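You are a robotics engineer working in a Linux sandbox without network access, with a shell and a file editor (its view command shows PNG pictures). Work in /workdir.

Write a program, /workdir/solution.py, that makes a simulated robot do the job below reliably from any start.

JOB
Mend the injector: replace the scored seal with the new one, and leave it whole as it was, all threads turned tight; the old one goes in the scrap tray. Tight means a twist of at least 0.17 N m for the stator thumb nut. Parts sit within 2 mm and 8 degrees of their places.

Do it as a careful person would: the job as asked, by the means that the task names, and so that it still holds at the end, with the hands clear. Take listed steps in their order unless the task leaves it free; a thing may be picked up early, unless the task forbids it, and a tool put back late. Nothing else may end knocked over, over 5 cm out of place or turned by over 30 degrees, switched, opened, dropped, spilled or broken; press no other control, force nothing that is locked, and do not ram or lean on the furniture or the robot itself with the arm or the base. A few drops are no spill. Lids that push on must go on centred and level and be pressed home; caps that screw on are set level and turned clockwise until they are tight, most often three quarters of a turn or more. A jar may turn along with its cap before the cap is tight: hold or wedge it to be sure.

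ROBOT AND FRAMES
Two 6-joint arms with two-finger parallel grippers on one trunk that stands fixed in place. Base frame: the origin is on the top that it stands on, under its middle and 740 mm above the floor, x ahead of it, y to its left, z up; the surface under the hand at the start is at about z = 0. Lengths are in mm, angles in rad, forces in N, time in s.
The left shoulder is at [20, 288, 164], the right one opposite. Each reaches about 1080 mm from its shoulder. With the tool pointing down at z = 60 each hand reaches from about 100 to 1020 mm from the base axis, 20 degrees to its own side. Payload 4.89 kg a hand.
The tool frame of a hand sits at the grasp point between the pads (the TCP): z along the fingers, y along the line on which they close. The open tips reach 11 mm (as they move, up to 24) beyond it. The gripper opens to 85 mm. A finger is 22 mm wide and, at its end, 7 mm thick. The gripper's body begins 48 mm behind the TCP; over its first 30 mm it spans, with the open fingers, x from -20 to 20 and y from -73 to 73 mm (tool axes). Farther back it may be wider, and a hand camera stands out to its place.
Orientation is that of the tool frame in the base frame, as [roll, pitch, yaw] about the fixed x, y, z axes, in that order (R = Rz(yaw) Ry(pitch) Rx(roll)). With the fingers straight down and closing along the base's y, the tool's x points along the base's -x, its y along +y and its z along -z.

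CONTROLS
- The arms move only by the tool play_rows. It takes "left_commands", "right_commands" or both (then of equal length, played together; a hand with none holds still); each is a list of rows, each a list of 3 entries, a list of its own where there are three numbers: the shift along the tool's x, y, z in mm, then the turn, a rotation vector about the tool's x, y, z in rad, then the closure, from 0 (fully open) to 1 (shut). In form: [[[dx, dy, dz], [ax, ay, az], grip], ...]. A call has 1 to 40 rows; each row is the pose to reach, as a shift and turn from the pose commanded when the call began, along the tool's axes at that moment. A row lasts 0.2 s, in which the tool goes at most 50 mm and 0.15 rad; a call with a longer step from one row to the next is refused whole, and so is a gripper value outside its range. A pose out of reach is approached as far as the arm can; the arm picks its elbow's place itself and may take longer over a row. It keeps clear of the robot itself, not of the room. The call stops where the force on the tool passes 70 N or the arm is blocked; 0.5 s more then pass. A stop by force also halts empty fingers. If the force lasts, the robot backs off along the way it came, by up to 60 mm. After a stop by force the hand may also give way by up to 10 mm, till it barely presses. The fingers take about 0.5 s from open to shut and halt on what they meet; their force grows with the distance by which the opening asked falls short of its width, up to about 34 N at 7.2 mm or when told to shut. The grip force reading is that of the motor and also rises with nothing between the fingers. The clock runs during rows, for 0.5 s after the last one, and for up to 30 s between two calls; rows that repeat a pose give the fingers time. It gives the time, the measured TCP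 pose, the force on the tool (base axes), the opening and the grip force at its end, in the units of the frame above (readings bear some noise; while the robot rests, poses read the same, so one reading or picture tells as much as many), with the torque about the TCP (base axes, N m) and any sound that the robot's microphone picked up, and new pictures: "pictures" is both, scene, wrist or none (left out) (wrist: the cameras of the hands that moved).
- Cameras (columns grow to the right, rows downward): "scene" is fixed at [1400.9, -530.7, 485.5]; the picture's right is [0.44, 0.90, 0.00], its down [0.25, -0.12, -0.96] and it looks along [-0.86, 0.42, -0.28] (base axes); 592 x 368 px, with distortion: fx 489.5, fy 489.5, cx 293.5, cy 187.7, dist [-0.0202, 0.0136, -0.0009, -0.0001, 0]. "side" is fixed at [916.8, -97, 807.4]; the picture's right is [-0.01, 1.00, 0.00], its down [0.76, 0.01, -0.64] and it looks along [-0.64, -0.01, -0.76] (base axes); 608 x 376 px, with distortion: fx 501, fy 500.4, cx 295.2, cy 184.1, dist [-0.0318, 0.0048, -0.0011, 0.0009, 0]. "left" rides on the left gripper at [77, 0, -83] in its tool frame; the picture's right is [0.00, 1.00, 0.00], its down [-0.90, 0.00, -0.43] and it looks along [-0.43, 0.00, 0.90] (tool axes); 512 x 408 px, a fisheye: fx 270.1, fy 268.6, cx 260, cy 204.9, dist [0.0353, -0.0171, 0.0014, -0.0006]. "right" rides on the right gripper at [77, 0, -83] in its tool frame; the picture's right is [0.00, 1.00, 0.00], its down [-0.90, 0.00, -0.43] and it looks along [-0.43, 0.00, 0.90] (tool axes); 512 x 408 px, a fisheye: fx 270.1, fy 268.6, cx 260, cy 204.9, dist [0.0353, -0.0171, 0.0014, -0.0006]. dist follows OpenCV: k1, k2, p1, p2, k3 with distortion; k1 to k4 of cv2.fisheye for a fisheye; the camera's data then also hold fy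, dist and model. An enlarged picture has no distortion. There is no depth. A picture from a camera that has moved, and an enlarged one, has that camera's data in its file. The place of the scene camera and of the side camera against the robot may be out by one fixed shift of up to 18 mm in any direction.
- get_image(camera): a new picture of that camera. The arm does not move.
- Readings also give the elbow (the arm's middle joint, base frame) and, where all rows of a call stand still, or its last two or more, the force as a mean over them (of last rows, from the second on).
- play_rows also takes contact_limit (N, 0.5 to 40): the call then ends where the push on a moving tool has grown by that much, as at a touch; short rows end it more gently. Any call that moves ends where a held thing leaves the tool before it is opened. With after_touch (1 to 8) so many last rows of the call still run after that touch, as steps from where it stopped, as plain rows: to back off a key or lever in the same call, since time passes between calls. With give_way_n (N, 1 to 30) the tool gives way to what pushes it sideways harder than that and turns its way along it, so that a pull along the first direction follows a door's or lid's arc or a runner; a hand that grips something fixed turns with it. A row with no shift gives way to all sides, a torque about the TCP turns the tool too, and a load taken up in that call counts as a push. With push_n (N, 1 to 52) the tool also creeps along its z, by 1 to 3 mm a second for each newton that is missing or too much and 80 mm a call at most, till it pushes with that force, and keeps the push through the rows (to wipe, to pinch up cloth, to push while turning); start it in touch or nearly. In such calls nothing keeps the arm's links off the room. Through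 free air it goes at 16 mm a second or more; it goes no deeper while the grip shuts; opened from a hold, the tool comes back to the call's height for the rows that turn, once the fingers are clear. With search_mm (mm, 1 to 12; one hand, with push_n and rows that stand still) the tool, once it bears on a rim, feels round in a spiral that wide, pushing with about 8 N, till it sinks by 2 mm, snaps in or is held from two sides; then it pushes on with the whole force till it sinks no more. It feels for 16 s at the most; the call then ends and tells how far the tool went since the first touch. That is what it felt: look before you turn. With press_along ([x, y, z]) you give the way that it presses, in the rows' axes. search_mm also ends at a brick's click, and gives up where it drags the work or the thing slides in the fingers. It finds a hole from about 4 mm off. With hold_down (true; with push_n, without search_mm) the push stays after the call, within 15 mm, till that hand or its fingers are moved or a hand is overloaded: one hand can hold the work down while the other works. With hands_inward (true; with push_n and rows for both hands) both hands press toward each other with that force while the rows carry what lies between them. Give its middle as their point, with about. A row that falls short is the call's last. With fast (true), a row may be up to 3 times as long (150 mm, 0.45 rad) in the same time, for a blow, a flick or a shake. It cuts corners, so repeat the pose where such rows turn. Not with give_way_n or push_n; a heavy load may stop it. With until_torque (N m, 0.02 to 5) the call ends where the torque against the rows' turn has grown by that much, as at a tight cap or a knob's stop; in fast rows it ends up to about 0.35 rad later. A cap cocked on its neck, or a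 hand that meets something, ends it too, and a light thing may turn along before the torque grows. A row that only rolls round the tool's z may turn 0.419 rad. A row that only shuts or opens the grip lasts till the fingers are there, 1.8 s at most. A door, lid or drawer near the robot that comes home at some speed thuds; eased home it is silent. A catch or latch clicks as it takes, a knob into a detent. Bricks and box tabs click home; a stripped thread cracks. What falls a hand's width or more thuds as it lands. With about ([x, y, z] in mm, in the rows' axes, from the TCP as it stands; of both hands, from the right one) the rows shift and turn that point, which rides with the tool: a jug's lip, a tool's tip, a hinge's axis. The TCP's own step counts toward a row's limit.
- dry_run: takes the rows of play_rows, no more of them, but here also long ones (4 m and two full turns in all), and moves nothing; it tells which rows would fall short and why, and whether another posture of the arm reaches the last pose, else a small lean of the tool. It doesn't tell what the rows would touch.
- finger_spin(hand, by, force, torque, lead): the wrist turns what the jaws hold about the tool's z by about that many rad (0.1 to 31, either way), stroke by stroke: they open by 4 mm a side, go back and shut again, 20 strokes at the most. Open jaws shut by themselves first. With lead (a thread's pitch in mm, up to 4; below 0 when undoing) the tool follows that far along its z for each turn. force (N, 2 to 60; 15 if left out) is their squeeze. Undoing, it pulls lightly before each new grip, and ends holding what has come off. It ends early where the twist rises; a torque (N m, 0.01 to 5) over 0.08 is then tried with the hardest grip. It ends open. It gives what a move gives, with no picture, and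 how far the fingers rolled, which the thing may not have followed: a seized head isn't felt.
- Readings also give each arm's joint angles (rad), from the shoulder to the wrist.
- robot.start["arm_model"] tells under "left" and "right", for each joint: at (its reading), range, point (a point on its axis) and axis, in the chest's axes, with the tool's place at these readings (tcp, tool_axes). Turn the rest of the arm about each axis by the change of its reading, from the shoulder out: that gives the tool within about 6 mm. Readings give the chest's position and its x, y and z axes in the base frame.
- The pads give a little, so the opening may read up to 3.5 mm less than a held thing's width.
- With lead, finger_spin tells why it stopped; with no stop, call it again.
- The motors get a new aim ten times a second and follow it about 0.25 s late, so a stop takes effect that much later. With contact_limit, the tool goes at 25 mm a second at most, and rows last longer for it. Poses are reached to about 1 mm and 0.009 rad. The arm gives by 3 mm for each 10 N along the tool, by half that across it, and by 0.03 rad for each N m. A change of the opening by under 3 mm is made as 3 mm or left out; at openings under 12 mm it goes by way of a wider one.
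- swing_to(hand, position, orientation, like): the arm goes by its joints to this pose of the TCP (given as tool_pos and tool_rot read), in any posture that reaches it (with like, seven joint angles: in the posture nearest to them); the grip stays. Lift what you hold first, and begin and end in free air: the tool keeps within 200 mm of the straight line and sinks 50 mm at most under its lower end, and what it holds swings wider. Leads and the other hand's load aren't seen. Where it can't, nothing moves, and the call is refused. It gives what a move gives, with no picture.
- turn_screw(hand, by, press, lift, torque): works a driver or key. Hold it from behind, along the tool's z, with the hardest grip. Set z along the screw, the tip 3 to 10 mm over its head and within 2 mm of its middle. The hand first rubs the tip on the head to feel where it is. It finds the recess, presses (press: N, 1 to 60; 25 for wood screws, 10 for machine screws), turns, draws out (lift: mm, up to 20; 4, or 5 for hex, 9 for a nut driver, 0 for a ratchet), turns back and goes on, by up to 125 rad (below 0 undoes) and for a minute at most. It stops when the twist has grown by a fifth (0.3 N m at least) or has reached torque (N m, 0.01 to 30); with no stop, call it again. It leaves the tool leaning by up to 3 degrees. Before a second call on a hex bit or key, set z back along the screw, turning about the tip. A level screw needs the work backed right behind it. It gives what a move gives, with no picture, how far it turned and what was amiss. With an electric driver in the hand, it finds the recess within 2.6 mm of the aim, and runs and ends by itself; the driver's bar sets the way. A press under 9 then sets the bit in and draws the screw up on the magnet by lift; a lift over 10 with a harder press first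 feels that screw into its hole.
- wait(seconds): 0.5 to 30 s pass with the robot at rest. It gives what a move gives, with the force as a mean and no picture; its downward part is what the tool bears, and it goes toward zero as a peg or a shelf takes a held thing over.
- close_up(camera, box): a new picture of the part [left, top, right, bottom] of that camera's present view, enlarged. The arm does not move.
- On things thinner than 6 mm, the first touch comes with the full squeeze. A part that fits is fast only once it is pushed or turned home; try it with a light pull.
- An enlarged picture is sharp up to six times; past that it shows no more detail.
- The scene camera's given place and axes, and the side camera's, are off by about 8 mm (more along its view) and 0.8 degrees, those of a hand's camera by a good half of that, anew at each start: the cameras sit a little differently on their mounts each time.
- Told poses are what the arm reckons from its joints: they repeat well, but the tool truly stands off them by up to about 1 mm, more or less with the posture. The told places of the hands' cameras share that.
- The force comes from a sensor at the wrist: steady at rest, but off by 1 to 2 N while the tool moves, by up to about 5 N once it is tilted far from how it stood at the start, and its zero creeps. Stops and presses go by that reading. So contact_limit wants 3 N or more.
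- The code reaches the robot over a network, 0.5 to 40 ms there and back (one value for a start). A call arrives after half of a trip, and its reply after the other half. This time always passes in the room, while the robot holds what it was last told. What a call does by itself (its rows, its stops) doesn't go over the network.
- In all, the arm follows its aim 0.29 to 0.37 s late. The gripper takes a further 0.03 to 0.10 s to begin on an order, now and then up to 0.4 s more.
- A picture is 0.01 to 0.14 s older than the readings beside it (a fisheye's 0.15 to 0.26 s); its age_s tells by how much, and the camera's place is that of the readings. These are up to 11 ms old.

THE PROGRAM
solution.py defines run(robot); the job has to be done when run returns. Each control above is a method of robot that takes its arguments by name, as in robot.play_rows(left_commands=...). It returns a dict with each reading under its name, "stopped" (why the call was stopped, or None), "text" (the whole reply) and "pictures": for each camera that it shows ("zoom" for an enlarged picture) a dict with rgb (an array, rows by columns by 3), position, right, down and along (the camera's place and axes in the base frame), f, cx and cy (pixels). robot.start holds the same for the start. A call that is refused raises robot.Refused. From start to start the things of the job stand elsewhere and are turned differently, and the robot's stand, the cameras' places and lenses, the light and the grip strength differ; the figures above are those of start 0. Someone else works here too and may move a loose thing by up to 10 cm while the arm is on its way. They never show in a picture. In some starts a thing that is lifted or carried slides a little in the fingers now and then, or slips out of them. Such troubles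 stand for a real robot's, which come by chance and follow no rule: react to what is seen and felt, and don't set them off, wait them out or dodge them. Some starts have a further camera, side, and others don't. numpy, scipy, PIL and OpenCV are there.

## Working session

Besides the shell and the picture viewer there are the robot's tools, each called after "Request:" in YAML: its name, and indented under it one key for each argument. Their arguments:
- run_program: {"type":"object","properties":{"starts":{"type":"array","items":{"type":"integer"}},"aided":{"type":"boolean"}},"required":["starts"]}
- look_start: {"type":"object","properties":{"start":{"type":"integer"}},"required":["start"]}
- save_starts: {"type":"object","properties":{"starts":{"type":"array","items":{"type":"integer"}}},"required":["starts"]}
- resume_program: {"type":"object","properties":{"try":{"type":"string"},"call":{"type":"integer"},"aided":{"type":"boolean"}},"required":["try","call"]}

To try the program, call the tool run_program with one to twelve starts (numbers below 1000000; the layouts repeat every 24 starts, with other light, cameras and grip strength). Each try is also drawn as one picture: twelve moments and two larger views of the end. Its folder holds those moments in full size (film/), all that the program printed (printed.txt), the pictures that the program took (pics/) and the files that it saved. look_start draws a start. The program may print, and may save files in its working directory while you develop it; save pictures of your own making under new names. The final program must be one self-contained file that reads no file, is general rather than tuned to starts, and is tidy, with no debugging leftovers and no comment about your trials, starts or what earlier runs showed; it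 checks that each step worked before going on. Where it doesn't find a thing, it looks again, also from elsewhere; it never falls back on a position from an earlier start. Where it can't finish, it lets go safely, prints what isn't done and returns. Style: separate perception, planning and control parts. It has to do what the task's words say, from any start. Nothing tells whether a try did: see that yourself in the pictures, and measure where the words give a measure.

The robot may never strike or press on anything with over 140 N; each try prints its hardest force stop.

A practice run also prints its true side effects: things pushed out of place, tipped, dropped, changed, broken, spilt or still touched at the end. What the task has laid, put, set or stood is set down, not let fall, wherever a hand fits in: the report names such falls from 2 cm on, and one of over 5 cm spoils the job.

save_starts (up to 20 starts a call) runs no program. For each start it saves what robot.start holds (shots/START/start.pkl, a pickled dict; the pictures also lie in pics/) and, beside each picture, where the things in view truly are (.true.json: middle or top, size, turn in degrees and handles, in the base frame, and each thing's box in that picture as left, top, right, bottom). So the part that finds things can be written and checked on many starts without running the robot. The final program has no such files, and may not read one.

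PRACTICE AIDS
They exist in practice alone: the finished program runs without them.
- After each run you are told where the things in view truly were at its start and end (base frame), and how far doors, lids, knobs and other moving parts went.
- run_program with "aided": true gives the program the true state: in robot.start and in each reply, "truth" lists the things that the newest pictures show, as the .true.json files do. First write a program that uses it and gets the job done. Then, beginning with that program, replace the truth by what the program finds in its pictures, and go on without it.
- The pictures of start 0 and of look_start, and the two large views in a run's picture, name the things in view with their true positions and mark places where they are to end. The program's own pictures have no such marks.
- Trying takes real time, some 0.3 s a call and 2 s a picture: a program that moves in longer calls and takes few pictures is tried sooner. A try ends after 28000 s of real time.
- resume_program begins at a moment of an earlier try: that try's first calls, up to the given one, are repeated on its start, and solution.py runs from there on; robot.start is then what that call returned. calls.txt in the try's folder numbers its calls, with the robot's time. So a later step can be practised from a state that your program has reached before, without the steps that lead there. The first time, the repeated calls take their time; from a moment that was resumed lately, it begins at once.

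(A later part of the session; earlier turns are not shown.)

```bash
            return Space(self.hand.side, solids, self.held.kind.gape, self.grip.load)
        return Space(self.hand.side, solids, opening or self.hand.opening)

    def space_at_injector(self, opening=None):
        return self.space(opening).without("injector", "bracket")

    def travel(self, goals, opening=None):
        """Brings the hand over the first of some poses that it can get to, and gives that pose."""
        for goal in goals[:6]:
            ways = paths(self.space(opening), self.hand.aim, raised(goal, CRUISE))
            for corners in itertools.islice(ways, 4):
                if self.hand.can_reach([*corners, goal]):
                    self.hand.move(*corners, opening=opening)
                    return goal
        raise Mishap("there is no free way for the hand")

    def withdraw(self):
        """Lifts the hand straight up, clear of the parts."""
        self.hand.move(raised(self.hand.aim, CRUISE))

    def make_room(self, room_for, workers=SIDES, ignore=()):
        """Chooses the arm for some work and parks the other."""
        poses = {side: hand.aim for side, hand in self.hands.items()}
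        solids = [solid for solid in self.solids() if solid.name not in ignore]
        plan = share_work(poses, solids, room_for, workers)
        if plan is None:
            raise Mishap("neither arm can get out of the way")
        _, side, path = plan
        self.hand = self.hands[side]
        self.hands[other_side(side)].move(*path)

    # ---- Looking

    def robot_mask(self, picture):
        pole = np.linspace((0, 0, 115), (-162, 0, 850), 30)
        mask = picture.covered_by(pole, np.full(len(pole), 22.0))
        for side, hand in self.hands.items():
            centres, radii, _ = Posture(side, hand.aim).arm_balls()
            mask |= picture.covered_by(centres[0], radii)
        return mask

    def spot(self, pictures, look, least, period=0.0):
        """Where a template fits, best first, leaving out what is only drawn on the leaflet."""
        sheet = Space(self.hand.side, leaflet_solids(self.leaflet, 0.0)[:1]
                      if self.leaflet is not None else [])
        hits = []
        for picture in pictures:
            for fit, place in find_all(picture, look, period):
                sight = np.linspace(picture.position, at_height(place, look[0][1][0, 2]), 200)
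                if fit >= least and np.min(sheet.distance(sight)) > 3:
                    hits.append((fit, place))
        return [place for _, place in sorted(hits, key=lambda hit: -hit[0])]

    def search(self, near, look, least, period=0.0):
        """Yields the places where a template fits, from one wide view after another."""
        for centre in (near[:2], *ring(near, 170, 4), WORK_CENTRE):
            for turn in (0.0, -2.1, 2.1):
                yaw = middle_yaw(self.hand.side, centre) + turn
                try:
                    self.travel(viewing_poses(self.space(), [*centre, 0.0], yaw, 340.0, (0, 60)))
                except Mishap:
                    continue
                places = self.spot([self.hand.wide_view()], look, least, period)
                for place in sorted(places, key=lambda p: np.linalg.norm(p[:2] - near[:2]))[:4]:
                    place[2] = near[2] + (wrap(place[2] - near[2], period) if period else 0.0)
                    yield place

    def look_at(self, name, place, top, radius, yaw=None, **view):
        target = at_height(place, top)
        yaw = self.hand.aim[3] if yaw is None else yaw
        pose = self.travel(viewing_poses(self.space(), target, yaw, name=name, **view))
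        if pose[2] < CRUISE:
            self.hand.move(pose)
        return self.hand.close_view(target, radius)

    def sight_injector(self, yaw=None):
        """Measures anew where the injector stands."""
        known = self.injector
        for guess in itertools.chain([known], self.search(known, JIG_LOOK, 0.55, TURN / 2)):
            self.injector, fit = guess, 0.0
            if self.stator.state == "fitted":
                picture = self.look_at("injector", guess, STATOR_TOP, 45, yaw)
                fix, fit = measure(picture, PORT_MARKS, guess, STATOR_TOP, 12)
            if fit < 0.7:
                picture = self.look_at("injector", guess, JIG_TOP, 100, yaw)
                fix, fit = measure(picture, BODY_MARKS, guess, 0.0, 12, tolerance=0.5)
            if fit > 0.45:
                self.injector = fix[:3]
                return
        self.injector = known
        raise Mishap("the injector isn't to be seen")

    def sight_tray(self):
        """Finds anew where the tray stands, and gives a picture of it."""
        for guess in itertools.chain([self.tray], self.search(self.tray, TRAY_LOOK, 0.7, TURN / 2)):
            self.travel(viewing_poses(self.space(), at_height(guess, TRAY_TOP), self.hand.aim[3],
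                                      name="tray"))
            picture = self.hand.wide_view()
            places = self.spot([picture], TRAY_LOOK, 0.8, TURN / 2)
            if places:
                self.tray = places[0]
                return picture
        raise Mishap("the scrap tray isn't to be seen")

    def sight(self, part):
        """Measures anew where a loose part stands."""
        kind = part.kind
        picture = self.look_at(part.name, part.place, part.foot + kind.height, kind.radius + 24)
        fix, fit = measure(picture, kind.marks, part.place, part.foot + kind.height, 22)
        if fit < 0.7:
            part.state = "lost"
            raise Mishap(f"the {part.name} isn't where it was")
        part.place = fix[:3]

    def examine(self, part, near):
        """Looks round a spot for a part that may lie anyhow: its centre, angle and axis, or None."""
        kind, views = part.kind, []
        high = np.linalg.norm(near[:2] - self.injector[:2]) < BODY_RADIUS + 10
        twins = [at_height(place, foot + kind.centre - 4) for other, place, foot in self.standing()
                 if other.kind is kind]
        middle = middle_yaw(self.hand.side, near)
        for turn in np.copysign(2.1, self.hand.aim[3] - middle) * np.array([1, 0, -1]):
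            picture = self.look_at("injector" * high, near, 60.0 if high else 15.0, 75,
                                   middle + turn, height=200.0, setbacks=(0.0, 30.0, 60.0))
            if kind is STATOR:
                for top in np.linspace(STATOR_HEIGHT, STUD_TOP + STATOR_HEIGHT, 6):
                    fix, fit = measure(picture, kind.marks, near, top, 44, free=True)
                    if fit > 0.6:
                        return lie_of(kind, fix)
                continue
            others = picture.covered_by(twins, [kind.radius + 4] * len(twins))
            views.append((picture, patches_of(picture, kind.colour) & ~others))
            blob = find_blob(views, near, 60)
            if blob is None:
                return None
        if kind is STATOR:
            return None
        if np.linalg.norm(blob[:2] - near[:2]) > 40:
            return None
        centre, axis, fit = fit_shape(views, kind.shape, blob)
        return face_up(views, kind, centre, axis) if fit > 0.65 else None

    def locate(self, part):
        """Finds a lost part, wherever and however it lies: its centre, angle and axis."""
        tried = [place for other, place, _ in self.standing()
                 if other.kind is part.kind and other.state == "loose"]
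        for guess in itertools.chain([part.place, self.injector],
                                     self.search(part.place, part.kind.look, 0.4)):
            if all(np.linalg.norm(guess[:2] - place[:2]) > 15 for place in tried):
                tried.append(guess)
                found = self.examine(part, np.r_[guess[:2], part.place[2]])
                if found:
                    return found
        raise Mishap(f"the {part.name} isn't to be seen")

    # ---- Handling

    def close_on(self, part, poses, width):
        """Comes down on a part with open fingers, gently, and grips it where it has that width."""
        hand = self.hand
        pose = self.travel(poses, width + 10)
        over_injector = np.linalg.norm(pose[:2] - self.injector[:2]) < 2 * BODY_RADIUS
        hand.settle(raised(pose, max(NUT_TOP if over_injector else STATOR_HEIGHT, pose[2] - 12) + 28))
        early = hand.feel(pose[2], 8.0, 4.0) and hand.pose[2] > pose[2] + 2.5
        if not early:
            hand.jaws(width - 10)
        if early or abs(hand.width - width) > 2.5:
            part.state = "lost"
            raise Mishap(f"the {part.name} isn't between the fingers")

    def take(self, part):
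        """Notes that the hand has a part in the usual grip."""
        pose, kind = self.hand.pose, part.kind
        centre = pose[:3] + tool_axes(pose) @ [-kind.shift, 0.0, kind.hold - kind.centre]
        if part.state == "loose":
            centre[2] = part.foot + kind.centre
        self.held, self.grip, part.state = part, Grip(kind, pose, centre, part.place[2]), "held"

    def lift(self, height, force):
        """Draws the held part up, with no more than a force, and lifts it clear."""
        if self.hand.feel(height, force):
            raise Mishap(f"the {self.held.name} sticks")
        self.withdraw()

    def check_grip(self):
        """Measures how the held part sits in the fingers; tells whether that could be seen."""
        if not self.hand.holds:
            raise Mishap(f"the {self.held.name} has left the fingers")
        if not self.grip.level:
            return False
        pose, kind = self.hand.pose, self.held.kind
        top = self.grip.centre(pose) + (kind.height - kind.centre) * UP
        guess = np.r_[top[:2], pose[3] + self.grip.twist]
        picture = self.hand.close_view(top, 24)
        marks = PORT_MARKS if kind is STATOR else kind.marks
        fix, fit = measure(picture, marks, guess, top[2], 12, free=True)
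        if fit < 0.7:
            return False
        if np.hypot(*fix[4:]) < 0.06 and abs(fix[3] - top[2]) < 1.5:
            fix, _ = measure(picture, marks, guess, top[2], 12)
        self.grip = Grip(kind, pose, *lie_of(kind, fix))
        return True

    def release(self, state):
        part, pose = self.held, self.hand.pose
        part.place = np.r_[self.grip.centre(pose)[:2], pose[3] + self.grip.twist]
        part.state, self.held = state, None
        self.hand.jaws(max(part.kind.gape, self.hand.width + 8))

    def pick(self, part, later_room=np.inf):
        """Picks up a loose part. later_room is the clearance that each grip will have in use."""
        self.sight(part)
        poses = grip_poses(self.hand.side, part.kind, part.place, part.foot)
        rooms = self.space(part.kind.gape).without(part.name).shaft(poses)
        self.close_on(part, ranked(poses, np.minimum(rooms, later_room), self.hand.aim[3]),
                      part.kind.width)
        self.take(part)
        self.withdraw()

    def lower(self, spots, foot, space):
        """Sets the held part down on one of some spots, by touch, and lets go."""
        hand, part = self.hand, self.held
        poses = np.vstack([self.grip.poses(hand.side, spot, foot, 0.0) for spot in spots])
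        yaw = hand.aim[3] if self.grip.level else middle_yaw(hand.side, spots[0]) + TURN / 8
        off_first = np.linalg.norm(poses[:, :2] - spots[0][:2], axis=1)
        pose = self.travel(ranked(poses, space.shaft(poses), yaw, -0.2 * off_first))
        spot = self.grip.centre(pose)
        seen = self.check_grip()
        pose = self.grip.pose(spot, foot, pose[3])
        hand.move(raised(pose, pose[2] + 30))
        hand.feel(pose[2] - 5, 4.0)
        if hand.pose[2] > pose[2] + (5 if seen else 15):
            self.bare &= np.linalg.norm(self.area - spot[:2], axis=-1) > 30
            raise Mishap(f"the {part.name} has met something on its way down")
        part.foot = foot
        self.release("loose")
        self.withdraw()

    def set_aside(self):
        """Sets the held part down on a free spot of the table."""
        space = self.space()
        spot = free_spot(space, self.held.kind, self.injector, self.area, self.bare)
        if spot is None:
            raise Mishap(f"there is no free spot for the {self.held.name}")
        self.lower([spot], 0.0, space)

    def seize(self, part, centre, angle, axis):
        """Picks up a part that lies anyhow, if it can be so that it can be set down upright."""
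        kind, hand = part.kind, self.hand
        for width, by_ends in ((kind.width, False), (kind.height, True)):
            poses, merits = odd_grips(hand.side, kind, centre, axis, by_ends)
            rooms = self.space(width + 10).shaft(poses) if len(poses) else merits
            poses = ranked(poses, np.minimum(5 * rooms, 15 + rooms / 3), hand.aim[3], merits)
            if poses:
                break
        self.close_on(part, poses, width)
        self.held, self.grip, part.state = part, Grip(kind, hand.pose, centre, angle, axis), "held"
        self.lift(hand.aim[2] + 40, 20.0)

    def retrieve(self, part):
        """Finds a lost part and, unless it is on its seat, gets it to stand ready on the table."""
        kind = part.kind
        self.sight_injector()
        for _ in range(TRIES):
            part.state = "lost"
            centre, angle, axis = self.locate(part)
            part.place, part.foot, foot = np.r_[centre[:2], angle], 0.0, centre[2] - kind.centre
            if axis[2] > np.cos(0.15):
                if (np.linalg.norm(centre[:2] - self.seat_of(part)[:2]) < 2.5
                        and abs(foot - part.seat[2]) < (10 if kind is NUT else 3.2)):
                    part.state = "fitted"
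                    return
                poses = grip_poses(self.hand.side, kind, part.place, 0.0)
                if foot < 2.5 and self.space(kind.gape).shaft(poses).max() > 3:
                    part.state = "loose"
                    return
            self.seize(part, centre, angle, axis)
            self.set_aside()
        raise Mishap(f"the {part.name} can't be stood up")

    def let_go(self):
        """Leaves the hand empty and clear of the parts."""
        hand = self.hand
        hand.strain(hand.pose[2])
        if self.held and (not hand.holds or hand.feel(max(CRUISE, hand.aim[2]), 15.0, 4.0)):
            self.release("lost")
        if self.held:
            return self.set_aside()
        if hand.holds:
            hand.jaws(min(hand.width + 10, FULL_OPENING))
        hand.feel(max(CRUISE, hand.aim[2]), 15.0, 5.0)

    def recover(self):
        """After a mishap: brings the hand and all parts into a known state."""
        self.let_go()
        for part in self.parts:
            if part.state == "lost":
                self.retrieve(part)


# ======================================================================================
# The job
# ======================================================================================

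THREAD_TURNS = 5.5      # a nut is neither free nor tight before this many turns
SNUG_TORQUE, TIGHT_TORQUE, ENOUGH_TORQUE = 0.1, 0.32, 0.24
NUDGES = [(0.0, 0.0), *ring((0, 0), 1.3, 3), *ring((0, 0), 1.3, 3, np.pi), *ring((0, 0), 2.6, 10)]


class Job(Bench):
    """The steps of the repair. Each can be taken up again after a mishap."""

    def steps(self):
        yield "find the parts", self.survey, ()
        yield "measure the injector", self.calibrate_camera, ()
        for nut in self.nuts:
            yield f"take off the {nut.name}", self.remove_nut, (nut,)
        yield "take off the stator", self.remove_stator, ()
        yield "put the old seal in the scrap tray", self.scrap_old_seal, ()
        yield "fit the new seal", self.fit_new_seal, ()
        yield "put the stator back", self.fit_stator, ()
        for nut in self.nuts:
            yield f"screw the {nut.name} tight", self.fit_nut, (nut,)

    def attempt(self, step, arguments):
        for tries_left in reversed(range(TRIES)):
            try:
                if tries_left < TRIES - 1:
                    self.recover()
                return step(*arguments)
            except Mishap as mishap:
                if not tries_left:
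                    raise
                print(f"Trying again: {mishap}.")

    def survey(self):
        """Finds the things from above, and chooses the arm that can reach them all."""
        views = []
        for veer in (0.0, 0.9, -0.9):
            for side, hand in self.hands.items():
                hand.move(*survey_path(side, hand.aim, veer))
            for hand in self.hands.values():
                picture = hand.wide_view()
                views.append((picture, self.robot_mask(picture)))
            pictures = [picture for picture, _ in views]
            injectors = self.spot(pictures, INJECTOR_LOOK, 1.1, TURN)
            trays = self.spot(pictures, TRAY_LOOK, 0.7, TURN / 2)
            if injectors and trays:
                break
        else:
            raise Mishap("the injector or the scrap tray isn't to be seen")
        self.injector, self.tray = injectors[0], trays[0]
        self.leaflet = find_leaflet(views, self.injector)
        self.bare = ndimage.binary_closing(bare_table(pictures, self.area))
        seals = self.spot(pictures, NEW_SEAL.look, 0.8)
        self.new_seal.place = seals[0] if seals else self.uncover_seal()
        self.make_room(lambda space: job_room(space, self.injector, self.tray, self.new_seal.place),
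                       ignore=["new seal"])

    def uncover_seal(self):
        """Looks for the new seal from all round with each arm in turn."""
        for side in SIDES:
            over = rolled(side, [*self.injector[:2], 340.0])
            self.make_room(lambda space: space.clearance(over), [side])
            for place in self.search(self.injector, NEW_SEAL.look, 0.75):
                return place
        raise Mishap("the new seal isn't to be seen")

    def calibrate_camera(self):
        """Finds how the camera sits on the working hand, from views of the injector all round."""
        hand, known = self.hand, self.injector
        hand.jaws(NEW_SEAL.gape)
        middle = middle_yaw(hand.side, known)
        yaws = middle + np.linspace(1, -1, 4) * np.copysign(2.4, hand.aim[3] - middle)
        for guess in itertools.chain([known], self.search(known, INJECTOR_LOOK, 1.1, TURN)):
            picture = self.look_at("injector", guess, NUT_TOP, 90, yaws[0], height=260.0)
            fix, fit = measure(picture, INJECTOR_MARKS, guess, 0.0, 40, free=True, tolerance=0.3)
            if fit > 0.6:
                break
        else:
            raise Mishap("the injector isn't to be seen")
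        self.injector, sightings = fix[:3], []
        for yaw, height, setback in zip(yaws, (165, 210, 165, 200), (0, 50, 40, -25)):
            picture = self.look_at("injector", self.injector, NUT_TOP, 60, yaw,
                                   height=height, setbacks=(setback, 0.0))
            fix, fit = measure(picture, INJECTOR_MARKS, self.injector, 0.0, 24, free=True)
            if fit < 0.6:
                raise Mishap("the injector isn't clearly seen")
            sightings.append((picture, fix))
        mount, place, error = calibrate(sightings, INJECTOR_MARKS, 0.0)
        if error > 0.5:
            raise Mishap("the views of the injector don't agree")
        hand.mount, self.injector = mount, place

    # ---- Taking apart

    def strokes_at(self, nut):
        """The range of yaw in which the hand can turn a nut."""
        point = at_height(self.seat_of(nut), NUT_FOOT + NUT.hold)
        yaws = stroke_range(self.space_at_injector(NUT.gape), point)
        if yaws is None:
            raise Mishap(f"there is no room to turn the {nut.name}")
        return yaws

    def remove_nut(self, nut):
        if nut.state != "fitted":
            return
        self.sight_injector()
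        hand, nut.place = self.hand, self.seat_of(nut)
        low, high = self.strokes_at(nut)
        pose = np.r_[nut.place[:2], NUT_FOOT + NUT.hold, np.clip(hand.aim[3], low, high), 0.0]
        self.close_on(nut, [pose], NUT.width)
        turns, stroke = 0.0, (high - low) / TURN
        while turns < 2 * THREAD_TURNS:
            rise = min(PITCH * stroke, pose[2] + PITCH * (THREAD_TURNS + 1) - hand.aim[2])
            hand.wind(("jaws", NUT.gape), ("roll", low), ("jaws", NUT.width - 4.4),
                      ("rise", rise), ("roll", high))
            turns += stroke
            if turns > THREAD_TURNS:
                height = hand.aim[2]
                hand.jaws(NUT.width - 10)
                if not hand.feel(height + 12, 6.0):
                    break
                hand.strain(height)
        else:
            raise Mishap(f"the {nut.name} doesn't come off")
        self.take(nut)
        self.withdraw()
        self.set_aside()

    def pull_off(self, part, force):
        """Takes up a part that sits on the injector's axis."""
        self.sight_injector()
        part.place, kind = self.injector, part.kind
        poses = grip_poses(self.hand.side, kind, part.place, part.seat[2])
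        rooms = self.space_at_injector(kind.gape).shaft(poses)
        self.close_on(part, ranked(poses, rooms, self.hand.aim[3]), kind.width)
        self.take(part)
        self.lift(STUD_TOP + kind.hold + 6, force)

    def remove_stator(self):
        if self.stator.state == "fitted":
            self.pull_off(self.stator, 18.0)
            self.set_aside()

    def scrap_old_seal(self):
        seal = self.old_seal
        if seal.state == "fitted":
            self.pull_off(seal, 40.0)
        else:
            self.pick(seal)
        self.sight_tray()
        self.lower(tray_spots(self.tray), TRAY_FLOOR, self.space().without("tray"))
        if not seal_in_tray(self.sight_tray(), self.tray):
            raise Mishap("the old seal isn't in the scrap tray")

    # ---- Putting together

    def seat_yaw(self, period):
        """The yaw at which the held part can go on the injector's axis."""
        poses = self.grip.poses(self.hand.side, self.injector, self.held.seat[2], period)
        poses = ranked(poses, self.space_at_injector().shaft(poses), self.hand.aim[3])
        if not poses:
            raise Mishap(f"there is no room to fit the {self.held.name}")
        return poses[0][3]

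    def mate(self, yaw, entry, depth, force):
        """Lowers the held part over pins whose tips are at the height entry, feeling for the way.

        It is on once it has gone past the tips by the depth.
        """
        hand, part, kind = self.hand, self.held, self.held.kind
        place, twist = self.seat_of(part), self.grip.twist
        hand.move(self.travel([self.grip.pose(place, NUT_TOP + 4, yaw)]))
        for nudge in NUDGES:
            usual = [-kind.shift, 0.0, kind.hold - kind.centre]
            if not (self.check_grip() and self.grip.level
                    and np.abs(self.grip.offset - usual).max() < 2.5):
                raise Mishap(f"the {part.name} has slid in the fingers")
            pose = self.grip.pose(place[:2] + nudge, entry, yaw + twist - self.grip.twist)
            hand.settle(raised(pose, hand.aim[2]))
            if not hand.feel(pose[2] - entry + part.seat[2] - 6, force):
                raise Mishap(f"the {part.name} has missed its seat")
            if hand.pose[2] < pose[2] - depth:
                return
            if hand.feel(max(hand.pose[2], pose[2]) + 5, 12.0):
                break
        raise Mishap(f"the {part.name} doesn't go on")

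    def is_home(self, part):
        """Whether a part is seen to be all the way down on its seat."""
        place, top = self.seat_of(part), part.seat[2] + part.kind.height
        picture = self.look_at("injector", place, top, 24, height=155.0, setbacks=(0.0, 30.0))
        marks = PORT_MARKS if part is self.stator else part.kind.marks
        fix, fit = measure(picture, marks, place, top, 8, free=True)
        return fit > 0.6 and height_on_axis(picture, fix, place) < top + 1.6

    def fit_new_seal(self):
        seal, hand, pressed = self.new_seal, self.hand, False
        if seal.state != "fitted":
            self.pick(seal)
            self.sight_injector(self.seat_yaw(THIRD))
            self.mate(self.seat_yaw(THIRD), PIN_TOP, 0.6, 5.0)
            hand.press(18.0)
            pressed = self.grip.centre(hand.pose)[2] < ROTOR_TOP + NEW_SEAL.centre + 1.2
            self.release("fitted")
            self.withdraw()
        if not (pressed and self.is_home(seal)):
            self.press_seal()

    def press_seal(self):
        """Pushes the new seal home with the fingertips; takes it off again if it won't go."""
        seal, hand = self.new_seal, self.hand
        poses = grip_poses(hand.side, NEW_SEAL, self.injector, ROTOR_TOP)
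        poses[:, :3] = at_height(self.injector, ROTOR_TOP + SEAL_HEIGHT + SHUT_REACH)
        pose = self.travel(ranked(poses, self.space_at_injector().shaft(poses), hand.aim[3]), 4.0)
        hand.settle(raised(pose, NUT_TOP + 28))
        hand.feel(pose[2] - 4, 5.0)
        hand.press(46.0)
        home = hand.pose[2] < pose[2] + 1.4
        self.withdraw()
        hand.jaws(NEW_SEAL.gape)
        if not (home or self.is_home(seal)):
            self.pull_off(seal, 40.0)
            raise Mishap("the new seal doesn't go home")

    def fit_stator(self):
        stator = self.stator
        if stator.state != "fitted":
            seats = grip_poses(self.hand.side, STATOR, self.injector, BODY_TOP)
            self.pick(stator, self.space_at_injector(STATOR.gape).shaft(seats))
            self.sight_injector(self.seat_yaw(TURN))
            self.mate(self.seat_yaw(TURN), STUD_TOP, STUD_TOP - BODY_TOP - 10, 10.0)
            self.release("fitted")
            self.withdraw()
        if not self.is_home(stator):
            self.pull_off(stator, 18.0)
            raise Mishap("the stator isn't home")

    def fit_nut(self, nut):
        hand, thread_start = self.hand, NUT_FOOT + PITCH * (THREAD_TURNS + 0.5)
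        if nut.state == "loose":
            self.pick(nut)
        self.sight_injector()
        low, high = self.strokes_at(nut)
        yaw = np.clip(hand.aim[3], low, high)
        if self.held:
            self.mate(yaw, STUD_TOP, 4.0, 5.0)
            self.release("fitted")
            free_turns = THREAD_TURNS
        else:
            nut.place, free_turns = self.seat_of(nut), 0.0
            self.close_on(nut, [np.r_[nut.place[:2], thread_start + NUT.hold, yaw, 0.0]], NUT.width)
        turns, stroke = 0.0, (high - low) / TURN
        while turns < 2 * THREAD_TURNS:
            rise = max(-PITCH * stroke, NUT_FOOT + NUT.hold - 0.5 - hand.aim[2])
            hand.wind(("jaws", NUT.gape), ("roll", high), ("jaws", NUT.width - 4.4), ("rise", rise))
            turns += stroke
            step = ROLL_STEP if turns < free_turns + 0.1 else 0.16
            if hand.wind(("roll", low), step=step, torque=SNUG_TORQUE) and self.tighten(low, high):
                hand.jaws(NUT.gape)
                self.withdraw()
                if self.is_home(nut):
                    return
                break
        self.let_go()
        self.remove_nut(nut)
        raise Mishap(f"the {nut.name} doesn't go down tight")

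    def tighten(self, low, high):
        """Turns a snug nut slowly with the hardest grip; tells whether it has become tight."""
        hand = self.hand
        for torque in (TIGHT_TORQUE, TIGHT_TORQUE, TIGHT_TORQUE, ENOUGH_TORQUE, ENOUGH_TORQUE):
            if hand.aim[3] - low < 0.7:
                hand.wind(("jaws", NUT.gape), ("roll", min(high, low + 3)))
            if hand.opening > NUT.width - 10:
                hand.jaws(NUT.width - 10)
            yaw, more = hand.aim[3], max(torque - hand.twist, 0.08)
            if hand.wind(("roll", yaw - 0.7), step=0.03, torque=more) and yaw - hand.aim[3] < 0.12:
                return True
        return False

    def stand_clear(self):
        self.let_go()
        top = max(height for height in (CRUISE, 240.0, 300.0)
                  if height == CRUISE or self.space().shaft(self.hand.aim, height) > 0)
        self.hand.move(raised(self.hand.aim, top))


def run(robot):
    job = Job(robot)
    steps = list(job.steps())
    try:
        while steps:
            _, step, arguments = steps[0]
            job.attempt(step, arguments)
            steps.pop(0)
        print("The injector is mended, and the old seal is in the scrap tray.")
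    except (Mishap, robot.Refused) as trouble:
        print(f"Giving up: {trouble}. Not done: {'; '.join(name for name, *_ in steps)}.")
    try:
        job.stand_clear()
    except (Mishap, robot.Refused) as trouble:
        print(f"The hand isn't clear: {trouble}.")
E
grep -h -A1 "close_view<look_at<inspect" runs/018*/log.txt | grep measure | python3 -c "
import sys,re,numpy as np
np.set_printoptions(precision=2,suppress=True,linewidth=200)
v=np.array([[float(x) for x in re.findall(r'-?\d+\.?\d*',l)] for l in sys.stdin]); print(np.hypot(v[:,4]-v[:,0],v[:,5]-v[:,1])); print(v[:,-1])"
```

```text
[0.64 0.5  0.34 0.41 1.19 1.01 0.31 0.52 0.45 0.86 0.5  0.3  1.14 0.82 1.32 0.71 0.7  0.66 0.64 0.91 0.64 0.34 0.44 0.34]
[1. 1. 1. 1. 1. 1. 1. 1. 1. 1. 1. 1. 1. 1. 1. 1. 1. 1. 1. 1. 1. 1. 1. 1.]
```

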